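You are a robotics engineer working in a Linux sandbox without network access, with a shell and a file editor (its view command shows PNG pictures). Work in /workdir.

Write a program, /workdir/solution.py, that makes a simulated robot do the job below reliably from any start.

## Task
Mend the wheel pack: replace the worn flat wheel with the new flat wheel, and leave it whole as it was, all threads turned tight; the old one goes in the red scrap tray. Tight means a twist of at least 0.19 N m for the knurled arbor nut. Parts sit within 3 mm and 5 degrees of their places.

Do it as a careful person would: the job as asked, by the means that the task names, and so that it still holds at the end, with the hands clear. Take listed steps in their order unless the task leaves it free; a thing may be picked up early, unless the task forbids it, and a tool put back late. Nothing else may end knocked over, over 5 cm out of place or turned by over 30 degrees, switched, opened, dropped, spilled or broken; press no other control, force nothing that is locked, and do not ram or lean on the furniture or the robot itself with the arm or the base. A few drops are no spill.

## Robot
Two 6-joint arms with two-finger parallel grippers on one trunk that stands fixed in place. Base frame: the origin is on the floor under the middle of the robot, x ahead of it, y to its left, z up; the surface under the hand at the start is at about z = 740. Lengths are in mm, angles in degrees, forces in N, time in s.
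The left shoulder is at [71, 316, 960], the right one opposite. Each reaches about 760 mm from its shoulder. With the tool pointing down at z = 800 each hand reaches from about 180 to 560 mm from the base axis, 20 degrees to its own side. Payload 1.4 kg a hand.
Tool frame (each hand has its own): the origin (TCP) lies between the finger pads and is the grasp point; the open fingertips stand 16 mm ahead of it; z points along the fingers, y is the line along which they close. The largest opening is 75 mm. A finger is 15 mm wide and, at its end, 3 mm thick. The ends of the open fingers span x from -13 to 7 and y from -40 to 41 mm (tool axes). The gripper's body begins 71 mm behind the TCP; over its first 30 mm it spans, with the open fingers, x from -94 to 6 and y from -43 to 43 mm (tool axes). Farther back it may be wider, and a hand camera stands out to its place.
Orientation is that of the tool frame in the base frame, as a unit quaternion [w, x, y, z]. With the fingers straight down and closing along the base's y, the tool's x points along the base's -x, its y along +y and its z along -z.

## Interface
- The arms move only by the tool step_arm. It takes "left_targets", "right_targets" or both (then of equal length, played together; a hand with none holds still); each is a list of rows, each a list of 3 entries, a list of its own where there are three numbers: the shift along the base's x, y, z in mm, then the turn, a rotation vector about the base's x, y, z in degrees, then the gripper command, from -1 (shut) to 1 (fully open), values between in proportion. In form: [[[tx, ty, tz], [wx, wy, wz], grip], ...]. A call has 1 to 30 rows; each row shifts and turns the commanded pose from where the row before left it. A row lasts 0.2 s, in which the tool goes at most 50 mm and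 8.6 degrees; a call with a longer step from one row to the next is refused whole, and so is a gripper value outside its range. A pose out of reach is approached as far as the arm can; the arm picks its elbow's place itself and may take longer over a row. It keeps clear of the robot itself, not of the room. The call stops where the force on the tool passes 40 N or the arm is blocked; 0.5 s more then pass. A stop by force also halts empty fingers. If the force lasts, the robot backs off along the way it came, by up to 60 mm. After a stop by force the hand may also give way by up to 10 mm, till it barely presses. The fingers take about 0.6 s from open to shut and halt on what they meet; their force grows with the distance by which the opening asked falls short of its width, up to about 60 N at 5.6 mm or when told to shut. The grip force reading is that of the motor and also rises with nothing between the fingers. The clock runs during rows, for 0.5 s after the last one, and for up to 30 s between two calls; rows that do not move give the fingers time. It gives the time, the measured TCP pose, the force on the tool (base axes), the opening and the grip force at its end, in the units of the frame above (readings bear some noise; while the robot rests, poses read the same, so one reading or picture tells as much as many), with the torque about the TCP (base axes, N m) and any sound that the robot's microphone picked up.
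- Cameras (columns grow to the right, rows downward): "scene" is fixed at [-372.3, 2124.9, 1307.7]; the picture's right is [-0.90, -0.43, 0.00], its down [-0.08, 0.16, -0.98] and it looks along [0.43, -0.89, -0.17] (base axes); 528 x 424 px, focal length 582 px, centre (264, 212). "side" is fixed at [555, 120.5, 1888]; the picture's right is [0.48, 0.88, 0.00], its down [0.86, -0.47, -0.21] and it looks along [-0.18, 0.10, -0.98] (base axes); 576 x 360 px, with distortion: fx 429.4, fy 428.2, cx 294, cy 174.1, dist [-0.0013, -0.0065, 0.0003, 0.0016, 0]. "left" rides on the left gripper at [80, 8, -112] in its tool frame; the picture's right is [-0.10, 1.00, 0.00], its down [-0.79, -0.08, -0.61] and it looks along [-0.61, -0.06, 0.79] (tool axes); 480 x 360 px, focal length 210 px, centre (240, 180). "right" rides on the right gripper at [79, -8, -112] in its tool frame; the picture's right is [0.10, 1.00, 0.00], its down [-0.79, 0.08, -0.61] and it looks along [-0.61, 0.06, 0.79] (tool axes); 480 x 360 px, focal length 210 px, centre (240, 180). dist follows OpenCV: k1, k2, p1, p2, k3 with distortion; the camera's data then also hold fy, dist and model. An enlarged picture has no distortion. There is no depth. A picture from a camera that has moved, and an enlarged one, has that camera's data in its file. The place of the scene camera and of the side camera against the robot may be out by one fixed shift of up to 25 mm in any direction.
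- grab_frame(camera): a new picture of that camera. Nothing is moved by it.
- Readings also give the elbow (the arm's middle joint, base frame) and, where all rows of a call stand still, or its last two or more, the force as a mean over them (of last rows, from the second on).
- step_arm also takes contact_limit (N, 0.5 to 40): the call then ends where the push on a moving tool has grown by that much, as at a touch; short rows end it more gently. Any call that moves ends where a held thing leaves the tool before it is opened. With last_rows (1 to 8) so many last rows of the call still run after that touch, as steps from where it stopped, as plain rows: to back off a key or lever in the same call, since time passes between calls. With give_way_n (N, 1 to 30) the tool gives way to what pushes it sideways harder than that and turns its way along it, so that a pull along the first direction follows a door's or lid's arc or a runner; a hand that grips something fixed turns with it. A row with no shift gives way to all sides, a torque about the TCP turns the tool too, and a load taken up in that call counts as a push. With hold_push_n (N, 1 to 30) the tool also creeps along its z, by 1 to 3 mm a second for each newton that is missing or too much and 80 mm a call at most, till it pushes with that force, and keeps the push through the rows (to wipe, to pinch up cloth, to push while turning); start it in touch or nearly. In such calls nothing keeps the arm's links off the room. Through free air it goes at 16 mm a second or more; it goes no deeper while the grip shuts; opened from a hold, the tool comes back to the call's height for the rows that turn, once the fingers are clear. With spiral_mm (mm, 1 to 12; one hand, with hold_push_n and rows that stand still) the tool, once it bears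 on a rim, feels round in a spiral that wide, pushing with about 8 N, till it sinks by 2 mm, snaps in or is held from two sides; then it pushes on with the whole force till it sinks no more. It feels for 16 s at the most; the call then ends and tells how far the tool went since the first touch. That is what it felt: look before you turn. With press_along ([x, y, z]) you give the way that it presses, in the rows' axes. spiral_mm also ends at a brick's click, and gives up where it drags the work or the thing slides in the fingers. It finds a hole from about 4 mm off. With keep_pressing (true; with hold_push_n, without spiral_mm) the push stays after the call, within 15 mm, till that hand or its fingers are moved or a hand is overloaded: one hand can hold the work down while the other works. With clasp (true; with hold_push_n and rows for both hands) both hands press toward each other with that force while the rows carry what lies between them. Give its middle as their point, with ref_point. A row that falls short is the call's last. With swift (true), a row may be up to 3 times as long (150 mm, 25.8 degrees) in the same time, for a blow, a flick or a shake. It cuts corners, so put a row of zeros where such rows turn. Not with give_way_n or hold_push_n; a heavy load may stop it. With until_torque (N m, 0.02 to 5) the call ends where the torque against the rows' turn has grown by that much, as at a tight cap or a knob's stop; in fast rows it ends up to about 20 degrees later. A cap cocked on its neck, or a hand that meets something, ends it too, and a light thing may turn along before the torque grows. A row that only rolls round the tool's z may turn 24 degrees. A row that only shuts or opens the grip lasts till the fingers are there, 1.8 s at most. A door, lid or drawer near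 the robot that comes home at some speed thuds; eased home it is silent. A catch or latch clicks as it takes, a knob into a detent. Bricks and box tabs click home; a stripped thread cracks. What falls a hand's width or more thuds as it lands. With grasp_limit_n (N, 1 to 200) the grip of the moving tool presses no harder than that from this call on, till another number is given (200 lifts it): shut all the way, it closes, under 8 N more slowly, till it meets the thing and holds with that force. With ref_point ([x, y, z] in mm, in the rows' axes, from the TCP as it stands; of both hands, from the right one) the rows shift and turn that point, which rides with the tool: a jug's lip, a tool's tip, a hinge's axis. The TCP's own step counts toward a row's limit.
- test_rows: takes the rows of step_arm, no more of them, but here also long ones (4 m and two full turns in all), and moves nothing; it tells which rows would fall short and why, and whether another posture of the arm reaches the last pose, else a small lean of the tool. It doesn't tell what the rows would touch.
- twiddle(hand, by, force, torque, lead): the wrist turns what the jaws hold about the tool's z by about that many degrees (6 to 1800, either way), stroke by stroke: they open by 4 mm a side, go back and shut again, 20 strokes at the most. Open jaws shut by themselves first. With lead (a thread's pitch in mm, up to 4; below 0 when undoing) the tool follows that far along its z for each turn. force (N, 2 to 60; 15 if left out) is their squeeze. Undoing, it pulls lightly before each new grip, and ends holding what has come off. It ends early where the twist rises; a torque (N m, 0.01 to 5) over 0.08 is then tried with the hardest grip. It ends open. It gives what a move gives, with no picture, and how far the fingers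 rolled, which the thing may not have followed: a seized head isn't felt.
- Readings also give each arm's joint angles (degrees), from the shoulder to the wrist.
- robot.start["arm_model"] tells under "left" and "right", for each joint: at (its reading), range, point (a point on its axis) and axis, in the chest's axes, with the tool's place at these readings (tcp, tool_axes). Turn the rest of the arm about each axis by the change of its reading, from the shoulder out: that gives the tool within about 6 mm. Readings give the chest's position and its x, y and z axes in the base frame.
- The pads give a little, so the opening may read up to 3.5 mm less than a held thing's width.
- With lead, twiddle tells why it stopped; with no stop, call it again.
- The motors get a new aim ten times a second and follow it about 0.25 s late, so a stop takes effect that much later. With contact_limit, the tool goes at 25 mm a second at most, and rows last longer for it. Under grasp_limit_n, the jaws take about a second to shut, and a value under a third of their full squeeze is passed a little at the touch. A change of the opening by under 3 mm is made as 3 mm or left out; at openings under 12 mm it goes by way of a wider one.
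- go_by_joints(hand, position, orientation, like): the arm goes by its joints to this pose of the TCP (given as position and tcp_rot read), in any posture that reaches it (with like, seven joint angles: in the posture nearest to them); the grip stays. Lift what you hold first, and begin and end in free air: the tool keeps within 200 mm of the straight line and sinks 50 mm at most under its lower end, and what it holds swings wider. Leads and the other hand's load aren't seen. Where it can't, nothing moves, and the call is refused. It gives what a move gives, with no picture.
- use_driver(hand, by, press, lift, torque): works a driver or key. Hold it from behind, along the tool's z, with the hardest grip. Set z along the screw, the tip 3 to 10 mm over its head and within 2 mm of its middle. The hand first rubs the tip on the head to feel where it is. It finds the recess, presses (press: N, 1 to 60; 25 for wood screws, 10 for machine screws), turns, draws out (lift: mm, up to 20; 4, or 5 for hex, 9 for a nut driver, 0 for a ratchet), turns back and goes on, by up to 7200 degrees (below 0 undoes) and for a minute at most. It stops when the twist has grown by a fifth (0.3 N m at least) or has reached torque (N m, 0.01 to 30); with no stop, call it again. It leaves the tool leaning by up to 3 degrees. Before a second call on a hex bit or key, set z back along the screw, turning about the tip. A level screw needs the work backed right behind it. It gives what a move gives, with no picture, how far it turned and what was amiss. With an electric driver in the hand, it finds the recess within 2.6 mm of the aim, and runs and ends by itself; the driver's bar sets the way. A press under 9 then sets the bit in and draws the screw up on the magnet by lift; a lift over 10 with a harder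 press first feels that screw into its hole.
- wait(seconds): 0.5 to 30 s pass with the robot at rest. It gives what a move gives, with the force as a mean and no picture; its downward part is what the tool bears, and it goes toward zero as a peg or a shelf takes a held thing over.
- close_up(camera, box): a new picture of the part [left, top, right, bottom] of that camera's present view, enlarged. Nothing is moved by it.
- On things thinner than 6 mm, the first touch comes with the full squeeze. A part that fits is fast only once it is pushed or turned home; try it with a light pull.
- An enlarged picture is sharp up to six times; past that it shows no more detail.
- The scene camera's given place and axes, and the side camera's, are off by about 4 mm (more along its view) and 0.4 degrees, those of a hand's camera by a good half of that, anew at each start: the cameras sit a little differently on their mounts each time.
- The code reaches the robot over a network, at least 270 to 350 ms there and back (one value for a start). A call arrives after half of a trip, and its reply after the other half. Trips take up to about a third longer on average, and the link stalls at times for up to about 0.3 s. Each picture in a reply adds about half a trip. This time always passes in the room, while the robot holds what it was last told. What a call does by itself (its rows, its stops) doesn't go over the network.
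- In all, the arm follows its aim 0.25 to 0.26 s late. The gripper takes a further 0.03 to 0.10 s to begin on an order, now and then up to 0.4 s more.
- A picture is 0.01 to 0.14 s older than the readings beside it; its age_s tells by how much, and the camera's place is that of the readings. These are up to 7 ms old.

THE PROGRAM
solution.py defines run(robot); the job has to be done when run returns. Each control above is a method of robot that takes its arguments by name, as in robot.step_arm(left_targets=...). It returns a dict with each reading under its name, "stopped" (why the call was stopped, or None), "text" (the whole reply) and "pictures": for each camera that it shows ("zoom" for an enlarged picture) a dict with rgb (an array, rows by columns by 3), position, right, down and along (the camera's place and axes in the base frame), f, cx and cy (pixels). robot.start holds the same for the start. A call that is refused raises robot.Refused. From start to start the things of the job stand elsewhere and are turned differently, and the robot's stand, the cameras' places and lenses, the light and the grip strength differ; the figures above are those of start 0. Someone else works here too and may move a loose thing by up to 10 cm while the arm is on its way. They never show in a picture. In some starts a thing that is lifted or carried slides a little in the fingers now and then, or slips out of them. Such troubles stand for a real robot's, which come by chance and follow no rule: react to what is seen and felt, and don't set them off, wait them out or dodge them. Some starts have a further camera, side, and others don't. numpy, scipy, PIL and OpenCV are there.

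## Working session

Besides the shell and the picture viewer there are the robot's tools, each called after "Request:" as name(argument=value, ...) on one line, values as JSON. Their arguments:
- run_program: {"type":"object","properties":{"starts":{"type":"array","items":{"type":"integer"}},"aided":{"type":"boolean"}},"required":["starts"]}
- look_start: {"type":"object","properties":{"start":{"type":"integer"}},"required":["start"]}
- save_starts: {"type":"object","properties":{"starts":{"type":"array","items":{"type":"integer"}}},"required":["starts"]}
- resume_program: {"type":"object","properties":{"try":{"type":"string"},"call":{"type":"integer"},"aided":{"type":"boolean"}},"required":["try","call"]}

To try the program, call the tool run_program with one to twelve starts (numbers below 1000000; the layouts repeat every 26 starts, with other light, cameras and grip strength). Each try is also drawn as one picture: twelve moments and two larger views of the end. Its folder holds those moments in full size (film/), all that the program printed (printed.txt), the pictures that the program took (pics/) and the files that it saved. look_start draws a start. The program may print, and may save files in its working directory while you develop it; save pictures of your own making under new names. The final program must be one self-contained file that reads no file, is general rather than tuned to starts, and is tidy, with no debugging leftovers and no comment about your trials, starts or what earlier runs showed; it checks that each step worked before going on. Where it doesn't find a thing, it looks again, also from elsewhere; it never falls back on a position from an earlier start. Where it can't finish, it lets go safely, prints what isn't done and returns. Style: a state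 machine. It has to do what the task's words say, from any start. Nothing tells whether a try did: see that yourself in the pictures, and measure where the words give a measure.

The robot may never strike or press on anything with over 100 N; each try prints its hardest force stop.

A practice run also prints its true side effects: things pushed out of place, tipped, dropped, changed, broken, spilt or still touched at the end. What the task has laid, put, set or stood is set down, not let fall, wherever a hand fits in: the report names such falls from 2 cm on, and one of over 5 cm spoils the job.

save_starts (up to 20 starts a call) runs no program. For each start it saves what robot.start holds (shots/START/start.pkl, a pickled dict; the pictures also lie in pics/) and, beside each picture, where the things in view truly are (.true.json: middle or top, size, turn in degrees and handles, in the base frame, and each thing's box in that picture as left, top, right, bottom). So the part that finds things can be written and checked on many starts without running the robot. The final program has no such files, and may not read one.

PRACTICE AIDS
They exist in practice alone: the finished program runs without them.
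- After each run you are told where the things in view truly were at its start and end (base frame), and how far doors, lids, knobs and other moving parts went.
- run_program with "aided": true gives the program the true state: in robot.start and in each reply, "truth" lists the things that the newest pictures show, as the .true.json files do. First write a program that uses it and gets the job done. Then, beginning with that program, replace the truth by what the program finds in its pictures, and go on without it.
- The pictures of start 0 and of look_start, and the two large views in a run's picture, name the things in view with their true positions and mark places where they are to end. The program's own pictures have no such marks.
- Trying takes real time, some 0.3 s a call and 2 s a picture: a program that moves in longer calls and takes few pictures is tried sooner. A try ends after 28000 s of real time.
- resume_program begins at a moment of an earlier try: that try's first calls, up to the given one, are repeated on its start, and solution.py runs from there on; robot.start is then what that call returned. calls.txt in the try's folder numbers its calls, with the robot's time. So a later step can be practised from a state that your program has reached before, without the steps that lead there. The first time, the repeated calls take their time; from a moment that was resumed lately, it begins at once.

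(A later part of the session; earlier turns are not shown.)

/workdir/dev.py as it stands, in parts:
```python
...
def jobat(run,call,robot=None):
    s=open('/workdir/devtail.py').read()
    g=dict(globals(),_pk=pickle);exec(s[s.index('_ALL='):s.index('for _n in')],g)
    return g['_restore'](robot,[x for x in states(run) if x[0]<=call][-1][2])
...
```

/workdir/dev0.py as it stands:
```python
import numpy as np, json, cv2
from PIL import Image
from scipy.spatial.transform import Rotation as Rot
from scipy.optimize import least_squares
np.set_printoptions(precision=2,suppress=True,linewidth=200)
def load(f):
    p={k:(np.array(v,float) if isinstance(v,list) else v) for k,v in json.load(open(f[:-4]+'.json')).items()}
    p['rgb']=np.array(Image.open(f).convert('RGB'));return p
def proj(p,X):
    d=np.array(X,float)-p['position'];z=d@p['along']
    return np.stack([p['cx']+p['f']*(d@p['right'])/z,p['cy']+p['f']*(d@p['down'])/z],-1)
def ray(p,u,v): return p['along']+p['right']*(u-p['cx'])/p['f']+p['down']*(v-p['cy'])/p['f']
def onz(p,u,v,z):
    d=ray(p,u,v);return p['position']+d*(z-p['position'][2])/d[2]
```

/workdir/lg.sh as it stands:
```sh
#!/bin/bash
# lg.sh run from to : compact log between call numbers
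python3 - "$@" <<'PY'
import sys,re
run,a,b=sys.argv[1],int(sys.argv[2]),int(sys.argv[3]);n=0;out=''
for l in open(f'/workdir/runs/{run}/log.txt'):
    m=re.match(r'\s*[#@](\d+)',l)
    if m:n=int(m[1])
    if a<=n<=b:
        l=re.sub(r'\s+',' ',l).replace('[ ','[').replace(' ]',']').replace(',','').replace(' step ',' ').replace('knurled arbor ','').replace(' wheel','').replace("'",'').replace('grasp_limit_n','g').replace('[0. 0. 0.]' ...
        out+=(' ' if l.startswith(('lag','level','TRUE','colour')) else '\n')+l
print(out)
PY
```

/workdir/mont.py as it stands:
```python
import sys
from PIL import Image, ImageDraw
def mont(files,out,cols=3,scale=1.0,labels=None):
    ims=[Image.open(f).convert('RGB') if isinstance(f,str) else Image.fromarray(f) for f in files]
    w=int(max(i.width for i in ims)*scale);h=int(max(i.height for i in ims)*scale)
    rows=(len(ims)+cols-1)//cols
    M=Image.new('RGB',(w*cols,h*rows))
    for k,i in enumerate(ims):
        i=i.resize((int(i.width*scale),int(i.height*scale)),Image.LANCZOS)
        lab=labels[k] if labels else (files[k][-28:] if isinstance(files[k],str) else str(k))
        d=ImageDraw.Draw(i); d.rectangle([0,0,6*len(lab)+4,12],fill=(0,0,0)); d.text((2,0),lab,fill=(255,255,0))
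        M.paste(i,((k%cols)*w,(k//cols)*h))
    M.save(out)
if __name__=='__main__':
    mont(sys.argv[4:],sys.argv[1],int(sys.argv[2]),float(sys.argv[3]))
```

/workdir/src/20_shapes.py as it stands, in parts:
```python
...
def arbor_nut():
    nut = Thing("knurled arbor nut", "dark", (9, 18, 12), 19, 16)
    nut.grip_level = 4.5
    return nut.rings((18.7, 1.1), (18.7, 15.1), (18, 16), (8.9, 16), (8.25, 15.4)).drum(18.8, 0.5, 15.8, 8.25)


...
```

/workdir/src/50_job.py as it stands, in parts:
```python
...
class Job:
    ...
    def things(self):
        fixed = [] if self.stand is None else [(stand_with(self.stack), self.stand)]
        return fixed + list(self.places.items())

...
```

View /workdir/runs/013_start7/film.png

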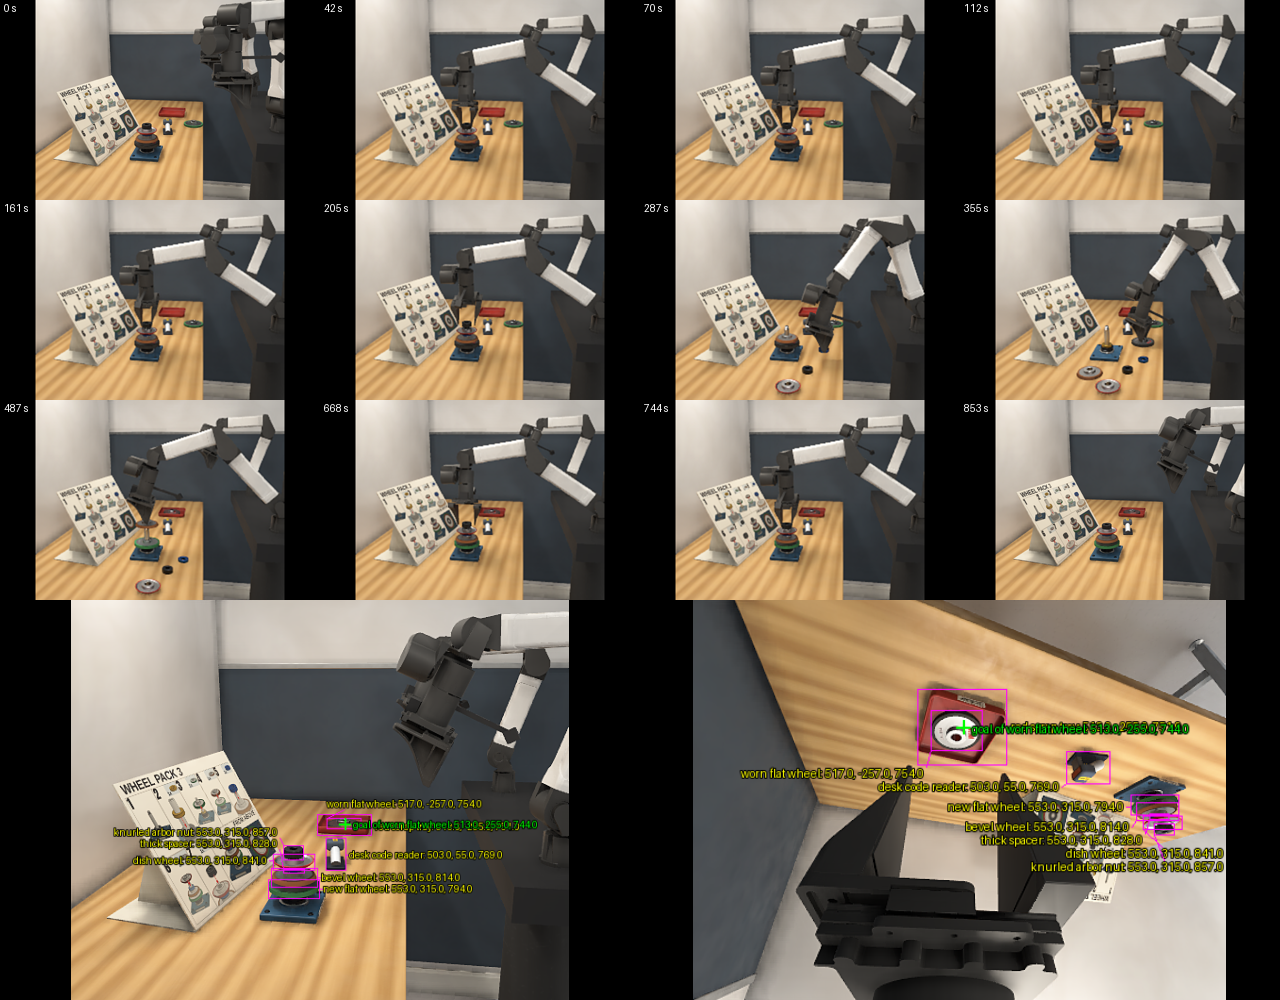

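```bash
cd /workdir; for s in 1 3 15; do echo start $s; grep -E "^(==|!!)" runs/013_start$s/log.txt | cut -c1-110 | uniq | head -70 | sed "s/ wheel//g; s/knurled arbor //g; s/'//g" ; done; cat dev.py
```

```text
start 1
== survey (call 0, cpu 0) [worn flat, bevel, thick spacer, dish, nut
== unscrew (call 17, cpu 9) [worn flat, bevel, thick spacer, dish, nu
== set_down (call 95, cpu 15) [worn flat, bevel, thick spacer, dish] [knurled arbor
== pull_off (call 106, cpu 16) [worn flat, bevel, thick spacer, dish] []
== set_down (call 117, cpu 17) [worn flat, bevel, thick spacer] [dish]
== pull_off (call 127, cpu 18) [worn flat, bevel, thick spacer] []
== set_down (call 138, cpu 19) [worn flat, bevel] [thick spacer]
== pull_off (call 149, cpu 20) [worn flat, bevel] []
== set_down (call 160, cpu 21) [worn flat] [bevel]
!!  set_down Setback(the bevel slipped out of the left hand)
== recover (call 161, cpu 21) [worn flat] [bevel]
== trace (call 163, cpu 22) [worn flat] []
== pull_off (call 166, cpu 22) [worn flat] []
== set_down (call 177, cpu 23) [] [worn flat]
== pick_up (call 194, cpu 36) [] []
== set_down (call 205, cpu 38) [] [worn flat]
== pick_up (call 218, cpu 61) [] []
== set_down (call 229, cpu 63) [] [worn flat]
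!!  set_down Setback(no room for the worn flat)
== recover (call 233, cpu 101) [] [worn flat]
== set_down (call 234, cpu 101) [] [worn flat]
!!  set_down Setback(no room for the worn flat)
== recover (call 234, cpu 115) [] [worn flat]
== set_down (call 235, cpu 115) [] [worn flat]
!!  set_down Setback(no room for the worn flat)
== recover (call 235, cpu 128) [] [worn flat]
== set_down (call 236, cpu 128) [] [worn flat]
!!  set_down Setback(no room for the worn flat)
== recover (call 236, cpu 142) [] [worn flat]
== set_down (call 237, cpu 142) [] [worn flat]
!!  set_down Setback(no room for the worn flat)
== recover (call 237, cpu 155) [] [worn flat]
== set_down (call 238, cpu 155) [] [worn flat]
!!  set_down Setback(no room for the worn flat)
== recover (call 238, cpu 169) [] [worn flat]
== set_down (call 239, cpu 169) [] [worn flat]
!!  set_down Setback(no room for the worn flat)
== recover (call 239, cpu 182) [] [worn flat]
== set_down (call 240, cpu 182) [] [worn flat]
!!  set_down Setback(no room for the worn flat)
== recover (call 240, cpu 195) [] [worn flat]
== set_down (call 241, cpu 195) [] [worn flat]
!!  set_down Setback(no room for the worn flat)
== recover (call 241, cpu 208) [] [worn flat]
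== set_down (call 242, cpu 208) [] [worn flat]
!!  set_down Setback(no room for the worn flat)
== recover (call 242, cpu 221) [] [worn flat]
== set_down (call 243, cpu 221) [] [worn flat]
!!  set_down Setback(no room for the worn flat)
== recover (call 243, cpu 234) [] [worn flat]
== set_down (call 244, cpu 234) [] [worn flat]
!!  set_down Setback(no room for the worn flat)
== recover (call 244, cpu 247) [] [worn flat]
== set_down (call 245, cpu 247) [] [worn flat]
!!  set_down Setback(no room for the worn flat)
== recover (call 245, cpu 259) [] [worn flat]
== set_down (call 246, cpu 260) [] [worn flat]
!!  set_down Setback(no room for the worn flat)
== recover (call 246, cpu 273) [] [worn flat]
== set_down (call 247, cpu 273) [] [worn flat]
!!  set_down Setback(no room for the worn flat)
== recover (call 247, cpu 286) [] [worn flat]
== give_up (call 248, cpu 286) [] [worn flat]
== report (call 256, cpu 292) [] []
start 3
== survey (call 0, cpu 0) [worn flat, bevel, thick spacer, dish, nut
== unscrew (call 17, cpu 9) [worn flat, bevel, thick spacer, dish, nu
== set_down (call 101, cpu 16) [worn flat, bevel, thick spacer, dish] [knurled arbo
== pull_off (call 113, cpu 17) [worn flat, bevel, thick spacer, dish] []
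== set_down (call 126, cpu 18) [worn flat, bevel, thick spacer] [dish]
== pull_off (call 137, cpu 19) [worn flat, bevel, thick spacer] []
== set_down (call 150, cpu 21) [worn flat, bevel] [thick spacer]
== pull_off (call 162, cpu 22) [worn flat, bevel] []
== set_down (call 173, cpu 23) [worn flat] [bevel]
== pull_off (call 185, cpu 24) [worn flat] []
== set_down (call 196, cpu 25) [] [worn flat]
== pick_up (call 206, cpu 26) [] []
== scrap (call 216, cpu 27) [] [worn flat]
== pick_up (call 229, cpu 28) [] []
!!  pick_up Setback(the new flat has moved)
== recover (call 232, cpu 28) [] []
== pick_up (call 233, cpu 28) [] []
== slip_on (call 244, cpu 29) [] [new flat]
!!  slip_on Setback("the new flat cant be made out in the fingers")
== recover (call 256, cpu 31) [] [new flat]
== slip_on (call 257, cpu 31) [] [new flat]
!!  slip_on Setback("the new flat cant be made out in the fingers")
== recover (call 264, cpu 33) [] [new flat]
== slip_on (call 265, cpu 33) [] [new flat]
!!  slip_on Setback("the new flat cant be made out in the fingers")
== recover (call 268, cpu 34) [] [new flat]
== slip_on (call 269, cpu 34) [] [new flat]
!!  slip_on Setback("the new flat cant be made out in the fingers")
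== recover (call 272, cpu 35) [] [new flat]
== slip_on (call 273, cpu 35) [] [new flat]
!!  slip_on Setback("the new flat cant be made out in the fingers")
== recover (call 276, cpu 35) [] [new flat]
== slip_on (call 277, cpu 35) [] [new flat]
!!  slip_on Setback("the new flat cant be made out in the fingers")
== recover (call 280, cpu 36) [] [new flat]
== slip_on (call 281, cpu 36) [] [new flat]
!!  slip_on Setback("the new flat cant be made out in the fingers")
== recover (call 284, cpu 37) [] [new flat]
== slip_on (call 285, cpu 37) [] [new flat]
== pick_up (call 312, cpu 40) [new flat] []
== slip_on (call 323, cpu 41) [new flat] [bevel]
== pick_up (call 348, cpu 44) [new flat, bevel] []
== slip_on (call 359, cpu 45) [new flat, bevel] [thick spacer]
== pick_up (call 381, cpu 48) [new flat, bevel, thick spacer] []
== slip_on (call 392, cpu 49) [new flat, bevel, thick spacer] [dish]
== pick_up (call 411, cpu 51) [new flat, bevel, thick spacer, dish] []
== slip_on (call 422, cpu 52) [new flat, bevel, thick spacer, dish] [
== start_thread (call 443, cpu 55) [new flat, bevel, thick spacer, dish] [knurled a
== screw_on (call 448, cpu 55) [new flat, bevel, thick spacer, dish, 
== tighten (call 513, cpu 60) [new flat, bevel, thick spacer, dish, n
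== inspect (call 536, cpu 61) [new flat, bevel, thick spacer, dish, n
== report (call 541, cpu 62) [new flat, bevel, thick spacer, dish, nu
start 15
== survey (call 0, cpu 0) [worn flat, bevel, thick spacer, dish, nut
== unscrew (call 17, cpu 8) [worn flat, bevel, thick spacer, dish, nu
== set_down (call 115, cpu 16) [worn flat, bevel, thick spacer, dish] [knurled arbo
== pull_off (call 126, cpu 17) [worn flat, bevel, thick spacer, dish] []
== set_down (call 137, cpu 19) [worn flat, bevel, thick spacer] [dish]
== pull_off (call 148, cpu 21) [worn flat, bevel, thick spacer] []
== set_down (call 159, cpu 22) [worn flat, bevel] [thick spacer]
== pull_off (call 170, cpu 23) [worn flat, bevel] []
== set_down (call 181, cpu 24) [worn flat] [bevel]
== pull_off (call 192, cpu 25) [worn flat] []
== set_down (call 203, cpu 26) [] [worn flat]
== pick_up (call 213, cpu 27) [] []
== scrap (call 225, cpu 28) [] [worn flat]
== pick_up (call 238, cpu 29) [] []
== set_down (call 249, cpu 31) [] [new flat]
!!  set_down Setback(no bare place for the new flat)
== recover (call 257, cpu 39) [] [new flat]
== set_down (call 258, cpu 39) [] [new flat]
!!  set_down Setback(no room for the new flat)
== recover (call 262, cpu 54) [] [new flat]
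== set_down (call 263, cpu 54) [] [new flat]
!!  set_down Setback(no room for the new flat)
== recover (call 263, cpu 58) [] [new flat]
== set_down (call 264, cpu 58) [] [new flat]
!!  set_down Setback(no room for the new flat)
== recover (call 264, cpu 63) [] [new flat]
== set_down (call 265, cpu 63) [] [new flat]
!!  set_down Setback(no room for the new flat)
== recover (call 265, cpu 67) [] [new flat]
== set_down (call 266, cpu 67) [] [new flat]
!!  set_down Setback(no room for the new flat)
== recover (call 266, cpu 72) [] [new flat]
== set_down (call 267, cpu 72) [] [new flat]
!!  set_down Setback(no room for the new flat)
== recover (call 267, cpu 76) [] [new flat]
== set_down (call 268, cpu 76) [] [new flat]
!!  set_down Setback(no room for the new flat)
== recover (call 268, cpu 80) [] [new flat]
== set_down (call 269, cpu 80) [] [new flat]
!!  set_down Setback(no room for the new flat)
== recover (call 269, cpu 85) [] [new flat]
== set_down (call 270, cpu 85) [] [new flat]
!!  set_down Setback(no room for the new flat)
== recover (call 270, cpu 89) [] [new flat]
== set_down (call 271, cpu 89) [] [new flat]
!!  set_down Setback(no room for the new flat)
== recover (call 271, cpu 94) [] [new flat]
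== set_down (call 272, cpu 94) [] [new flat]
!!  set_down Setback(no room for the new flat)
== recover (call 272, cpu 98) [] [new flat]
== set_down (call 273, cpu 98) [] [new flat]
!!  set_down Setback(no room for the new flat)
== recover (call 273, cpu 102) [] [new flat]
== set_down (call 274, cpu 102) [] [new flat]
!!  set_down Setback(no room for the new flat)
== recover (call 274, cpu 107) [] [new flat]
== set_down (call 275, cpu 107) [] [new flat]
!!  set_down Setback(no room for the new flat)
== recover (call 275, cpu 111) [] [new flat]
== set_down (call 276, cpu 111) [] [new flat]
!!  set_down Setback(no room for the new flat)
== recover (call 276, cpu 115) [] [new flat]
== give_up (call 277, cpu 116) [] [new flat]
!!  give_up Setback(the new flat meets nothing to rest on)
== recover (call 287, cpu 118) [] [new flat]
== give_up (call 288, cpu 118) [] [new flat]
== report (call 297, cpu 120) [] []
import glob,json,pickle,sys,time
from PIL import Image
for _f in sorted(glob.glob('/workdir/src/[1-8]*.py')): exec(compile(open(_f).read(),_f,'exec'))
from dev0 import load
from mont import mont
np.set_printoptions(precision=2,suppress=True,linewidth=200)
def draw(v,items,S=2):
    im=cv2.resize(v.rgb,None,fx=S,fy=S,interpolation=cv2.INTER_CUBIC)
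    cols=[(0,255,0),(255,0,255),(0,255,255),(255,255,0)]
    for k,(sh,T) in enumerate(items):
        C=inverse(v.camera)@T
        p,t=v.outline(sh,C,[o for j,o in enumerate(items) if j!=k])
        for u in v.pixels(apply(C,p)): cv2.circle(im,tuple(np.rint(((u+.5)*S-.5)*16).astype(int)),int(10*S**.5),cols[k%4],-1,cv2.LINE_AA,4)
    return im
def toolof(o,h):
    w,x,y,z=o[h+'_tcp_rot'];return pose(o[h+'_position'],Rotation.from_quat([x,y,z,w]).as_matrix())
def camof(p): return pose(p['position'],Rotation.from_matrix(np.array([p['right'],p['down'],p['along']]).T).as_matrix())
def _sh(d):
    s=Shape();s.__dict__.update(d);s.cones=[tuple(c)+(0,)*(5-len(c)) for c in s.cones];return s
def finds(run):
    out=[];f=open(f'/workdir/runs/{run}/finds.pkl','rb')
    while True:
        try: r=pickle.load(f)
        except Exception: break
        r['shape']=_sh(r['shape'])
        if 'others' in r['k']: r['k']['others']=[(_sh(o),w) for o,w in r['k']['others']]
        r['name']=getattr(r['shape'],'name','stand');out.append(r)
    return out
def viewof(r):
    C=r['camera']
    return View(dict(rgb=cv2.imdecode(r['png'],1),f=r['f'],cx=r['centre'][0]+.5,cy=r['centre'][1]+.5,right=C[:3,0],down=C[:3,1],along=C[:3,2],position=C[:3,3]),FH(r['tool'],C,r['opening'],r.get('wood',(35,.5,.75))))
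def truth(s):
    out={}
    for f in glob.glob(f'/workdir/shots/{s%26}/**/*.true.json',recursive=True):
        for t in json.load(open(f))['things']:
            if 'centre' in t: out[t['name']]=t
    return out
def states(run):
    f=open(f'/workdir/runs/{run}/states.pkl','rb');S=[]
    while True:
        try:S.append(pickle.load(f))
        except EOFError:break
    return S
def jobat(run,call,robot=None):
    s=open('/workdir/devtail.py').read()
    g=dict(globals(),_pk=pickle);exec(s[s.index('_ALL='):s.index('for _n in')],g)
    return g['_restore'](robot,[x for x in states(run) if x[0]<=call][-1][2])
def ik(A,goal):
    angles=np.array([0.0, 40, 0, 90, 50, 90, 0])
    for _ in range(60):
        T,Jm=A.forward(angles);error=np.r_[goal[:3,3]-T[:3,3],200*cv2.Rodrigues(goal[:3,:3]@T[:3,:3].T)[0].ravel()]
        step=np.degrees(np.linalg.solve(Jm.T@Jm+25*np.eye(6),Jm.T@error));angles[A.moving]+=step*min(1,25/(1e-9+np.abs(step).max()))
    return angles
class FH:
    def __init__(s,tool,cam,opening,wood=(35,.5,.75)): s.pose=tool;s.mount=inverse(tool)@cam;s.opening=opening;s.wood=wood
```

```bash
cd /workdir && cat > mp.py <<'E'
# mp.py RUN:call ... : draws table maps
from dev import *
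def mapim(J):
    t=J.table
    im=np.zeros(t.SIZE+(3,),np.uint8); im[t.seen]=(90,60,60); im[t.bare]=(220,190,130)
    room=t.room(J.things()); im[room>65]=(120,230,120)
    im=cv2.resize(im,None,fx=2,fy=2,interpolation=cv2.INTER_NEAREST)
    for th,T in J.things():
        c=((T[:2,3]-t.CORNER)/2)[::-1]
        cv2.circle(im,tuple(int(x) for x in c),int(th.radius/2),(255,0,0),1)
    for x in range(200,900,100): cv2.line(im,(0,(x-120)//2),(760,(x-120)//2),(128,128,128),1)
    for y in range(-700,701,100): cv2.line(im,((y+760)//2,0),((y+760)//2,400),(255,255,255) if y==0 else (128,128,128),1)
    return np.ascontiguousarray(im[::-1,::-1])
if __name__=='__main__':
    ims=[mapim(jobat(a.split(':')[0],int(a.split(':')[1]))) for a in sys.argv[1:]]
    while len(ims)%2: ims.append(ims[0]*0)
    Image.fromarray(np.vstack([np.hstack(ims[i:i+2]) for i in range(0,len(ims),2)])).save('v/a.png')
E
python3 mp.py 013_start1:177 013_start1:229 013_start15:249 013_start15:263; ./lg.sh 013_start15 246 262 | cut -c1-250; ls runs/013_start15/pics | awk -F_ '$1>=245 && $1<265'
```

```text
@246 find new flat span 6 s=0.78 at [665.87 -70.43 739.95] d [0.04 0.2 -0.05] rot [0. 0.01 -0.85] colour green 9 11
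#247 t402 r n2 0 0 {g: 50.0} -> [661.6 -72.5 767.0] F [6.1 2.3 0.3] T [0.0 0.02 0.01] w 39.0 53.3 lag [0.9 0. 1.] [0.24 -0.53 -0.13]
#248 t404 r n5 [0.9 0. 37.] [0.2 -0.5 -0.1] -> [656.5 -74.3 795.6] F [-0.2 -0.7 -3.8] T [0.03 -0.08 0.0] w 39.0 53.4 lag [-5.1 -1.8 -7.4] [-0.6 1.48 -0.03]
@249 find new flat span 5 s=0.74 at [660.12 -73. 768.46] d [-1.35 -0.56 -0.03] rot [-0.05 0.36 -2.43] TRUE new flat [659.0 -74.0 777.0] -14.0 2 [765.0 789.0]
== set_down (call 249 cpu 31) [] [new flat]
#250 t408 r n16 [-256.5 62.2 3.9] [0.2 -0.2 19.7] -> [400.9 -13.6 802.8] F [-0.4 -0.1 -0.5] T [-0.09 0.11 0.01] w 39.0 52.8 lag [-4.2 -3.3 -4.1] [-1.21 1.09 -0.1]
#252 t412 r n9 [64.8 -80.8 0.] [0.3 -0. 17.2] -> [465.9 -94.4 803.6] F [-3.6 -1.2 0.3] T [-0.03 0.12 -0.01] w 39.0 53.1 lag [-4. -3.3 -3.3] [-0.83 1.09 -0.6]
#254 t421 r n20 [14.6 -363.5 -0.] [-1.4 0.8 -77.2] -> [479.9 -453.0 802.1] F [1.3 -0.4 -4.7] T [-0.03 -0.03 0.02] w 39.0 53.0 lag [-4.6 1.6 -4.8] [0.14 1.3 0.11]
#256 t428 r n9 [96.3 16.6 0.] [-0.2 0.2 -10.] -> [575.9 -436.2 802.6] F [-2.9 0.4 -1.9] T [0.04 -0.04 0.03] w 39.0 53.0 lag [-4.9 1.8 -4.3] [0.41 1.3 0.19]
!! set_down Setback(no bare place for the new flat)
== recover (call 257 cpu 39) [] [new flat]
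#258 t430 r n2 [-4.4 1.9 5.1] [0.5 1.3 0.3] -> [571.6 -434.5 806.0] F [-1.8 0.6 -4.0] T [-0.03 -0.04 -0.05] w 39.0 52.4 lag [-4.8 1.6 -6.] [0.46 1.39 0.09]
== set_down (call 258 cpu 39) [] [new flat]
#259 t439 r n13 [131.8 156.1 -5.1] [0.5 -2.1 31.4] -> [703.3 -279.2 802.2] F [12.9 0.3 -4.1] T [0.02 0.08 0.01] w 39.0 53.1 lag [-4.9 0.8 -4.7] [0.08 1.25 -0.26]
#261 t446 r n13 [-95.4 174. -0.] [0.6 -0.5 32.7] -> [608.1 -108.8 803.7] F [1.4 1.3 -1.2] T [-0.02 0.1 0.01] w 39.0 53.3 lag [-4.7 -2.8 -3.2] [-0.43 1.4 -0.56]
!! set_down Setback(no room for the new flat)
== recover (call 262 cpu 54) [] [new flat]
247_zoom.json
247_zoom.png
251_zoom.json
251_zoom.png
253_zoom.json
253_zoom.png
255_zoom.json
255_zoom.png
257_zoom.json
257_zoom.png
260_zoom.json
260_zoom.png
262_zoom.json
262_zoom.png
263_zoom.json
263_zoom.png
```

View /workdir/v/a.png

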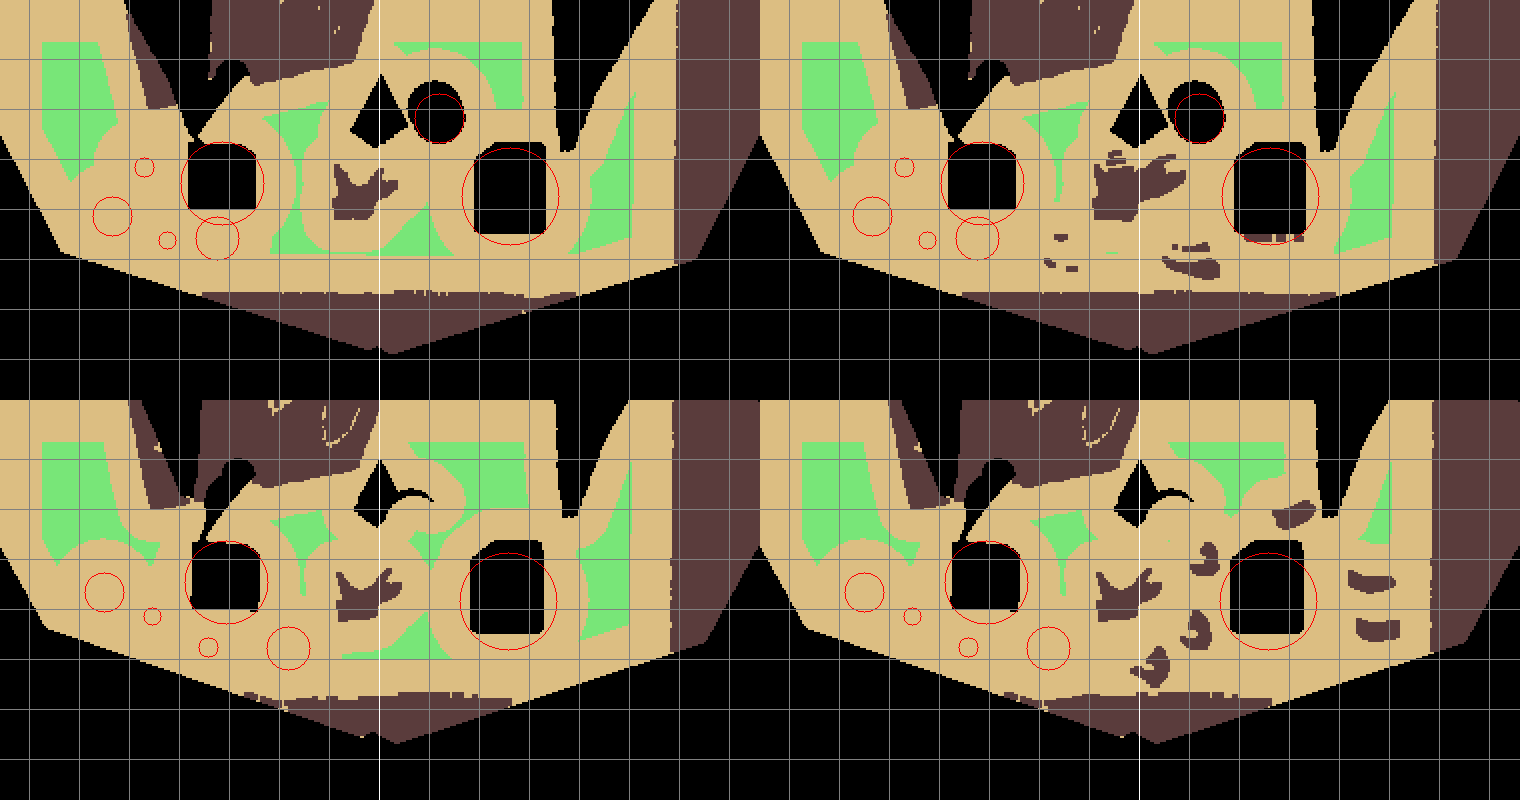

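```bash
cd /workdir && cat mont.py; python3 -c "
from PIL import Image
import numpy as np
fs=['013_start15/pics/251_zoom','013_start15/pics/253_zoom','013_start15/pics/255_zoom','013_start1/pics/179_zoom','013_start1/pics/181_zoom','013_start1/pics/183_zoom']
ims=[np.array(Image.open('runs/'+f+'.png').convert('RGB').resize((480,360))) for f in fs]
Image.fromarray(np.vstack([np.hstack(ims[:3]),np.hstack(ims[3:])])).save('v/a.png')"; ./lg.sh 013_start1 177 186 | cut -c1-200
```

```text
import sys
from PIL import Image, ImageDraw
def mont(files,out,cols=3,scale=1.0,labels=None):
    ims=[Image.open(f).convert('RGB') if isinstance(f,str) else Image.fromarray(f) for f in files]
    w=int(max(i.width for i in ims)*scale);h=int(max(i.height for i in ims)*scale)
    rows=(len(ims)+cols-1)//cols
    M=Image.new('RGB',(w*cols,h*rows))
    for k,i in enumerate(ims):
        i=i.resize((int(i.width*scale),int(i.height*scale)),Image.LANCZOS)
        lab=labels[k] if labels else (files[k][-28:] if isinstance(files[k],str) else str(k))
        d=ImageDraw.Draw(i); d.rectangle([0,0,6*len(lab)+4,12],fill=(0,0,0)); d.text((2,0),lab,fill=(255,255,0))
        M.paste(i,((k%cols)*w,(k//cols)*h))
    M.save(out)
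if __name__=='__main__':
    mont(sys.argv[4:],sys.argv[1],int(sys.argv[2]),float(sys.argv[3]))

@177 find pack span 8 s=0.77 at [553.42 315.85 741.34] d [-0.33 0.98 1.34] rot [0.17 0.1 0.13]
== set_down (call 177 cpu 23) [] [worn flat]
#178 t334 l n23 [-113.2 -384. -93.7] [1. 0.6 -45.9] -> [436.8 -66.3 807.6] F [-1.1 0.7 0.4] T [0.06 0.04 0.03] w 39.3 46.9 lag [-1.2 4.1 -2.7] [0.1 0.3 0.26]
#180 t337 l n6 [31.9 -0.1 0.] [0. 0. 2.3] -> [470.2 -69.0 808.1] F [9.0 -9.1 -3.4] T [0.05 0.04 0.02] w 39.2 47.1 lag [0.3 1.5 -2.2] [0.17 0.38 -0.16]
#182 t341 l n14 [-48.6 223.1 -0.] [-0.5 -0.3 19.9] -> [419.9 152.9 808.1] F [-1.1 1.7 -0.1] T [0.04 0.05 0.05] w 39.2 47.6 lag [-1.4 0.3 -2.2] [0.21 0.34 -0.11]
#184 t355 l n7 [63.9 15.7 0.] [-0.1 -0.1 5.] -> [483.7 167.5 809.5] F [0.3 0.0 0.0] T [0.02 0.09 0.0] w 39.2 47.0 lag [-1.5 -0.8 -0.8] [-0.03 0.24 0.13]
@186 find worn flat span 5 s=0.80 at [486.19 167. 778.92] d [-0.25 0.13 -0.43] rot [0.01 0.06 -0.56] TRUE worn flat [485.0 170.0 790.0] -111.0 1 [779.0 802.0]Traceback (most recent call last):
  File "<string>", line 5, in <module>
    ims=[np.array(Image.open('runs/'+f+'.png').convert('RGB').resize((480,360))) for f in fs]
                  ~~~~~~~~~~^^^^^^^^^^^^^^^^^^
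    fp = builtins.open(filename, "rb")
FileNotFoundError: [Errno 2] No such file or directory: 'runs/013_start1/pics/179_zoom.png'
```

View /workdir/v/a.png

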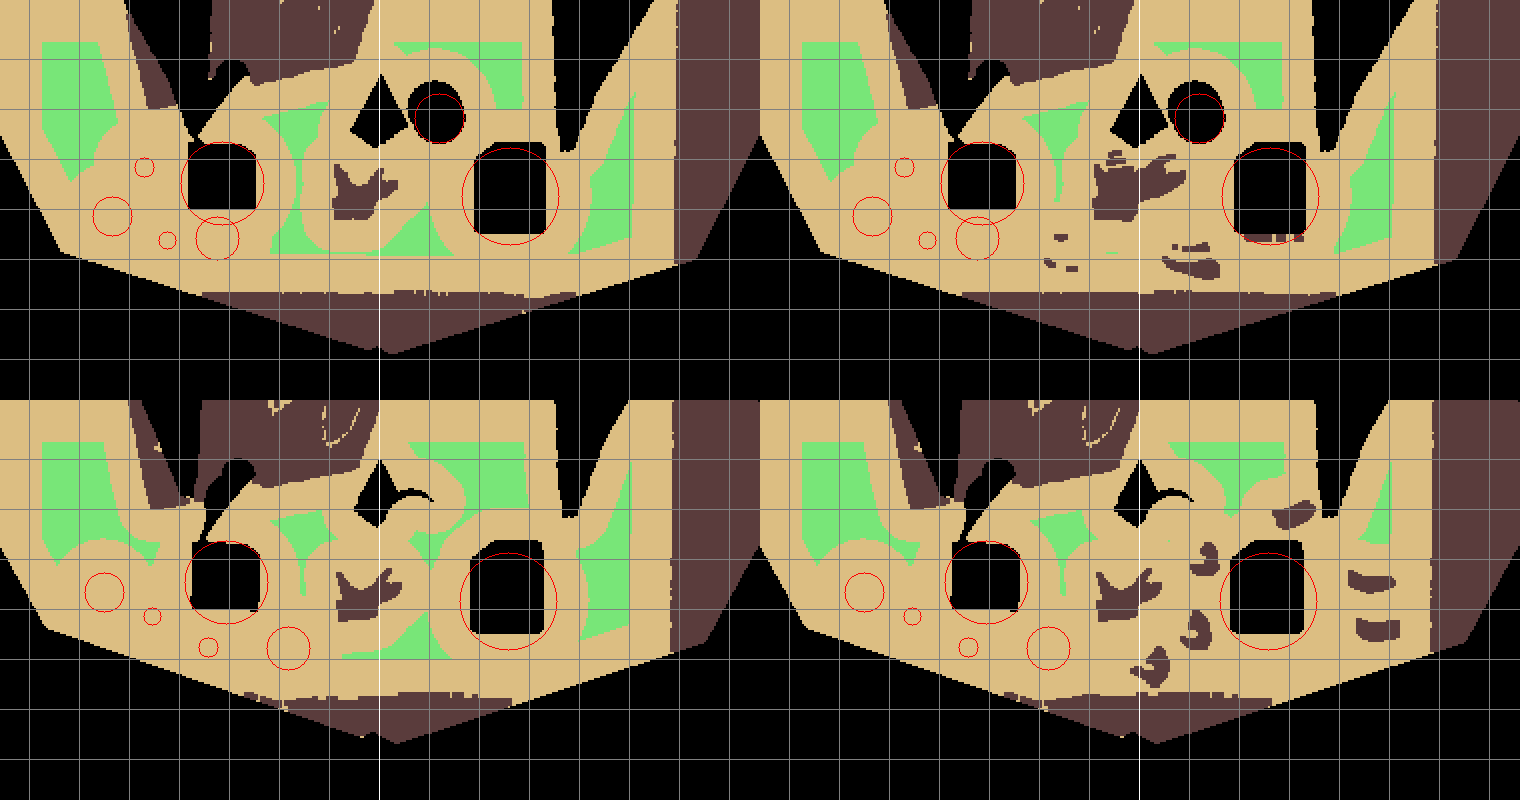

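```bash
cd /workdir && ls runs/013_start1/pics | grep png | awk -F_ '$1>=175 && $1<190' | xargs; sed -n 176,186p runs/013_start1/calls.txt | cut -c1-100; python3 mont.py v/a.png 3 1 runs/013_start15/pics/25{1,3,5}_zoom.png $(ls runs/013_start1/pics/*.png | awk -F/ '{split($4,a,"_"); if (a[1]>=178 && a[1]<186) print}' | head -3)
```

```text
181_zoom.png 184_zoom.png 186_zoom.png 188_zoom.png
176 327.2 s close_up
177 327.7 s close_up
178 333.7 s step_arm
179 333.9 s grab_frame
180 336.8 s step_arm
181 337.0 s grab_frame
182 341.4 s step_arm
183 341.8 s grab_frame
184 354.6 s step_arm
185 354.8 s grab_frame
186 355.5 s close_up
```

View /workdir/v/a.png

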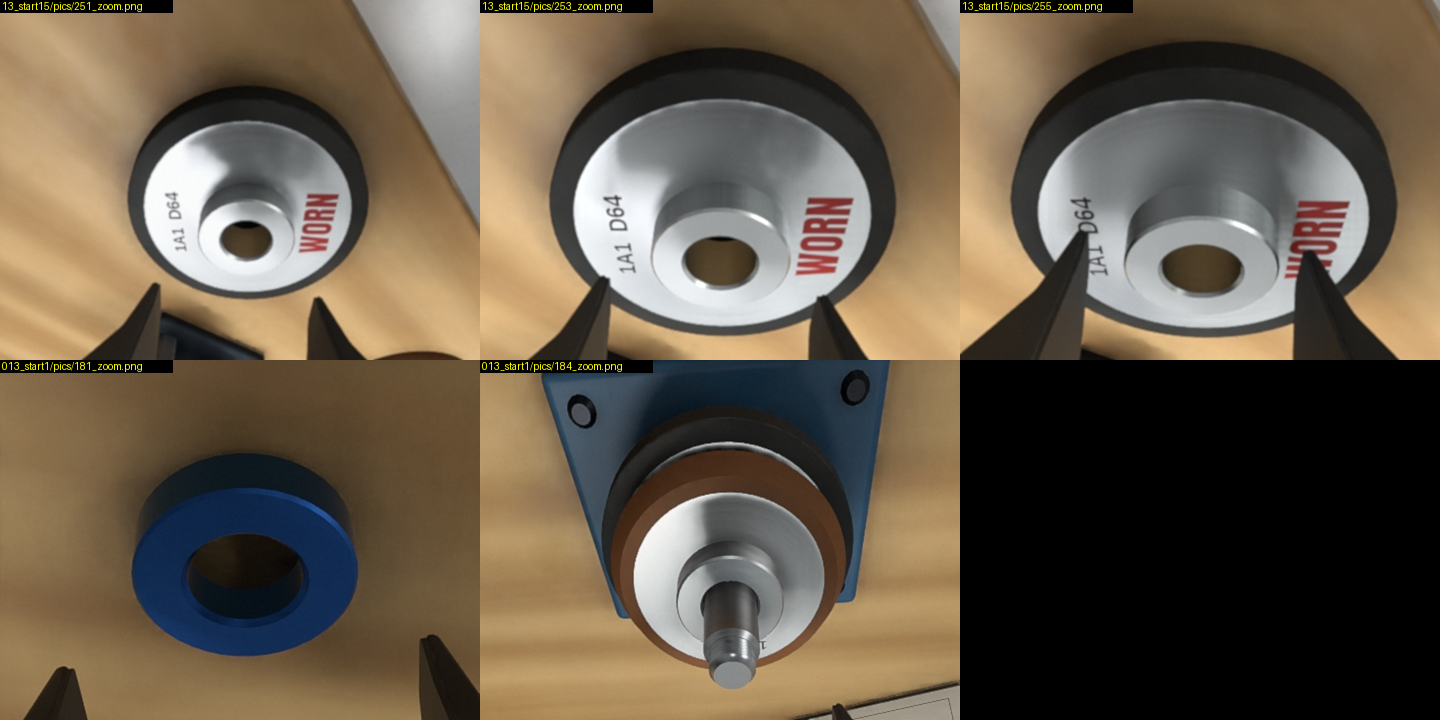

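```bash
cd /workdir && ls runs/013_start1/pics | grep -E "(left|right).png" | xargs; ls runs/013_start15/pics | grep -E "(left|right).png" | xargs; python3 mont.py v/a.png 3 1 $(ls runs/013_start15/pics/*right.png | tail -6 | head -3) $(ls runs/013_start1/pics/*left.png | tail -9 | head -3)
```

```text
000_left.png 000_right.png 005_left.png 007_right.png 008_left.png 009_right.png 011_left.png 013_right.png 015_left.png 016_right.png 018_left.png 019_right.png 124_left.png 149_left.png 172_left.png 199_left.png 214_left.png 216_left.png 218_left.png 221_left.png 244_left.png 247_left.png 270_left.png 273_left.png
000_left.png 000_right.png 005_left.png 007_right.png 008_left.png 009_right.png 011_left.png 013_right.png 015_left.png 016_right.png 018_left.png 019_right.png 143_left.png 168_left.png 191_left.png 215_left.png 239_left.png 288_right.png 290_right.png 292_right.png 295_right.png 298_right.png 300_right.png
```

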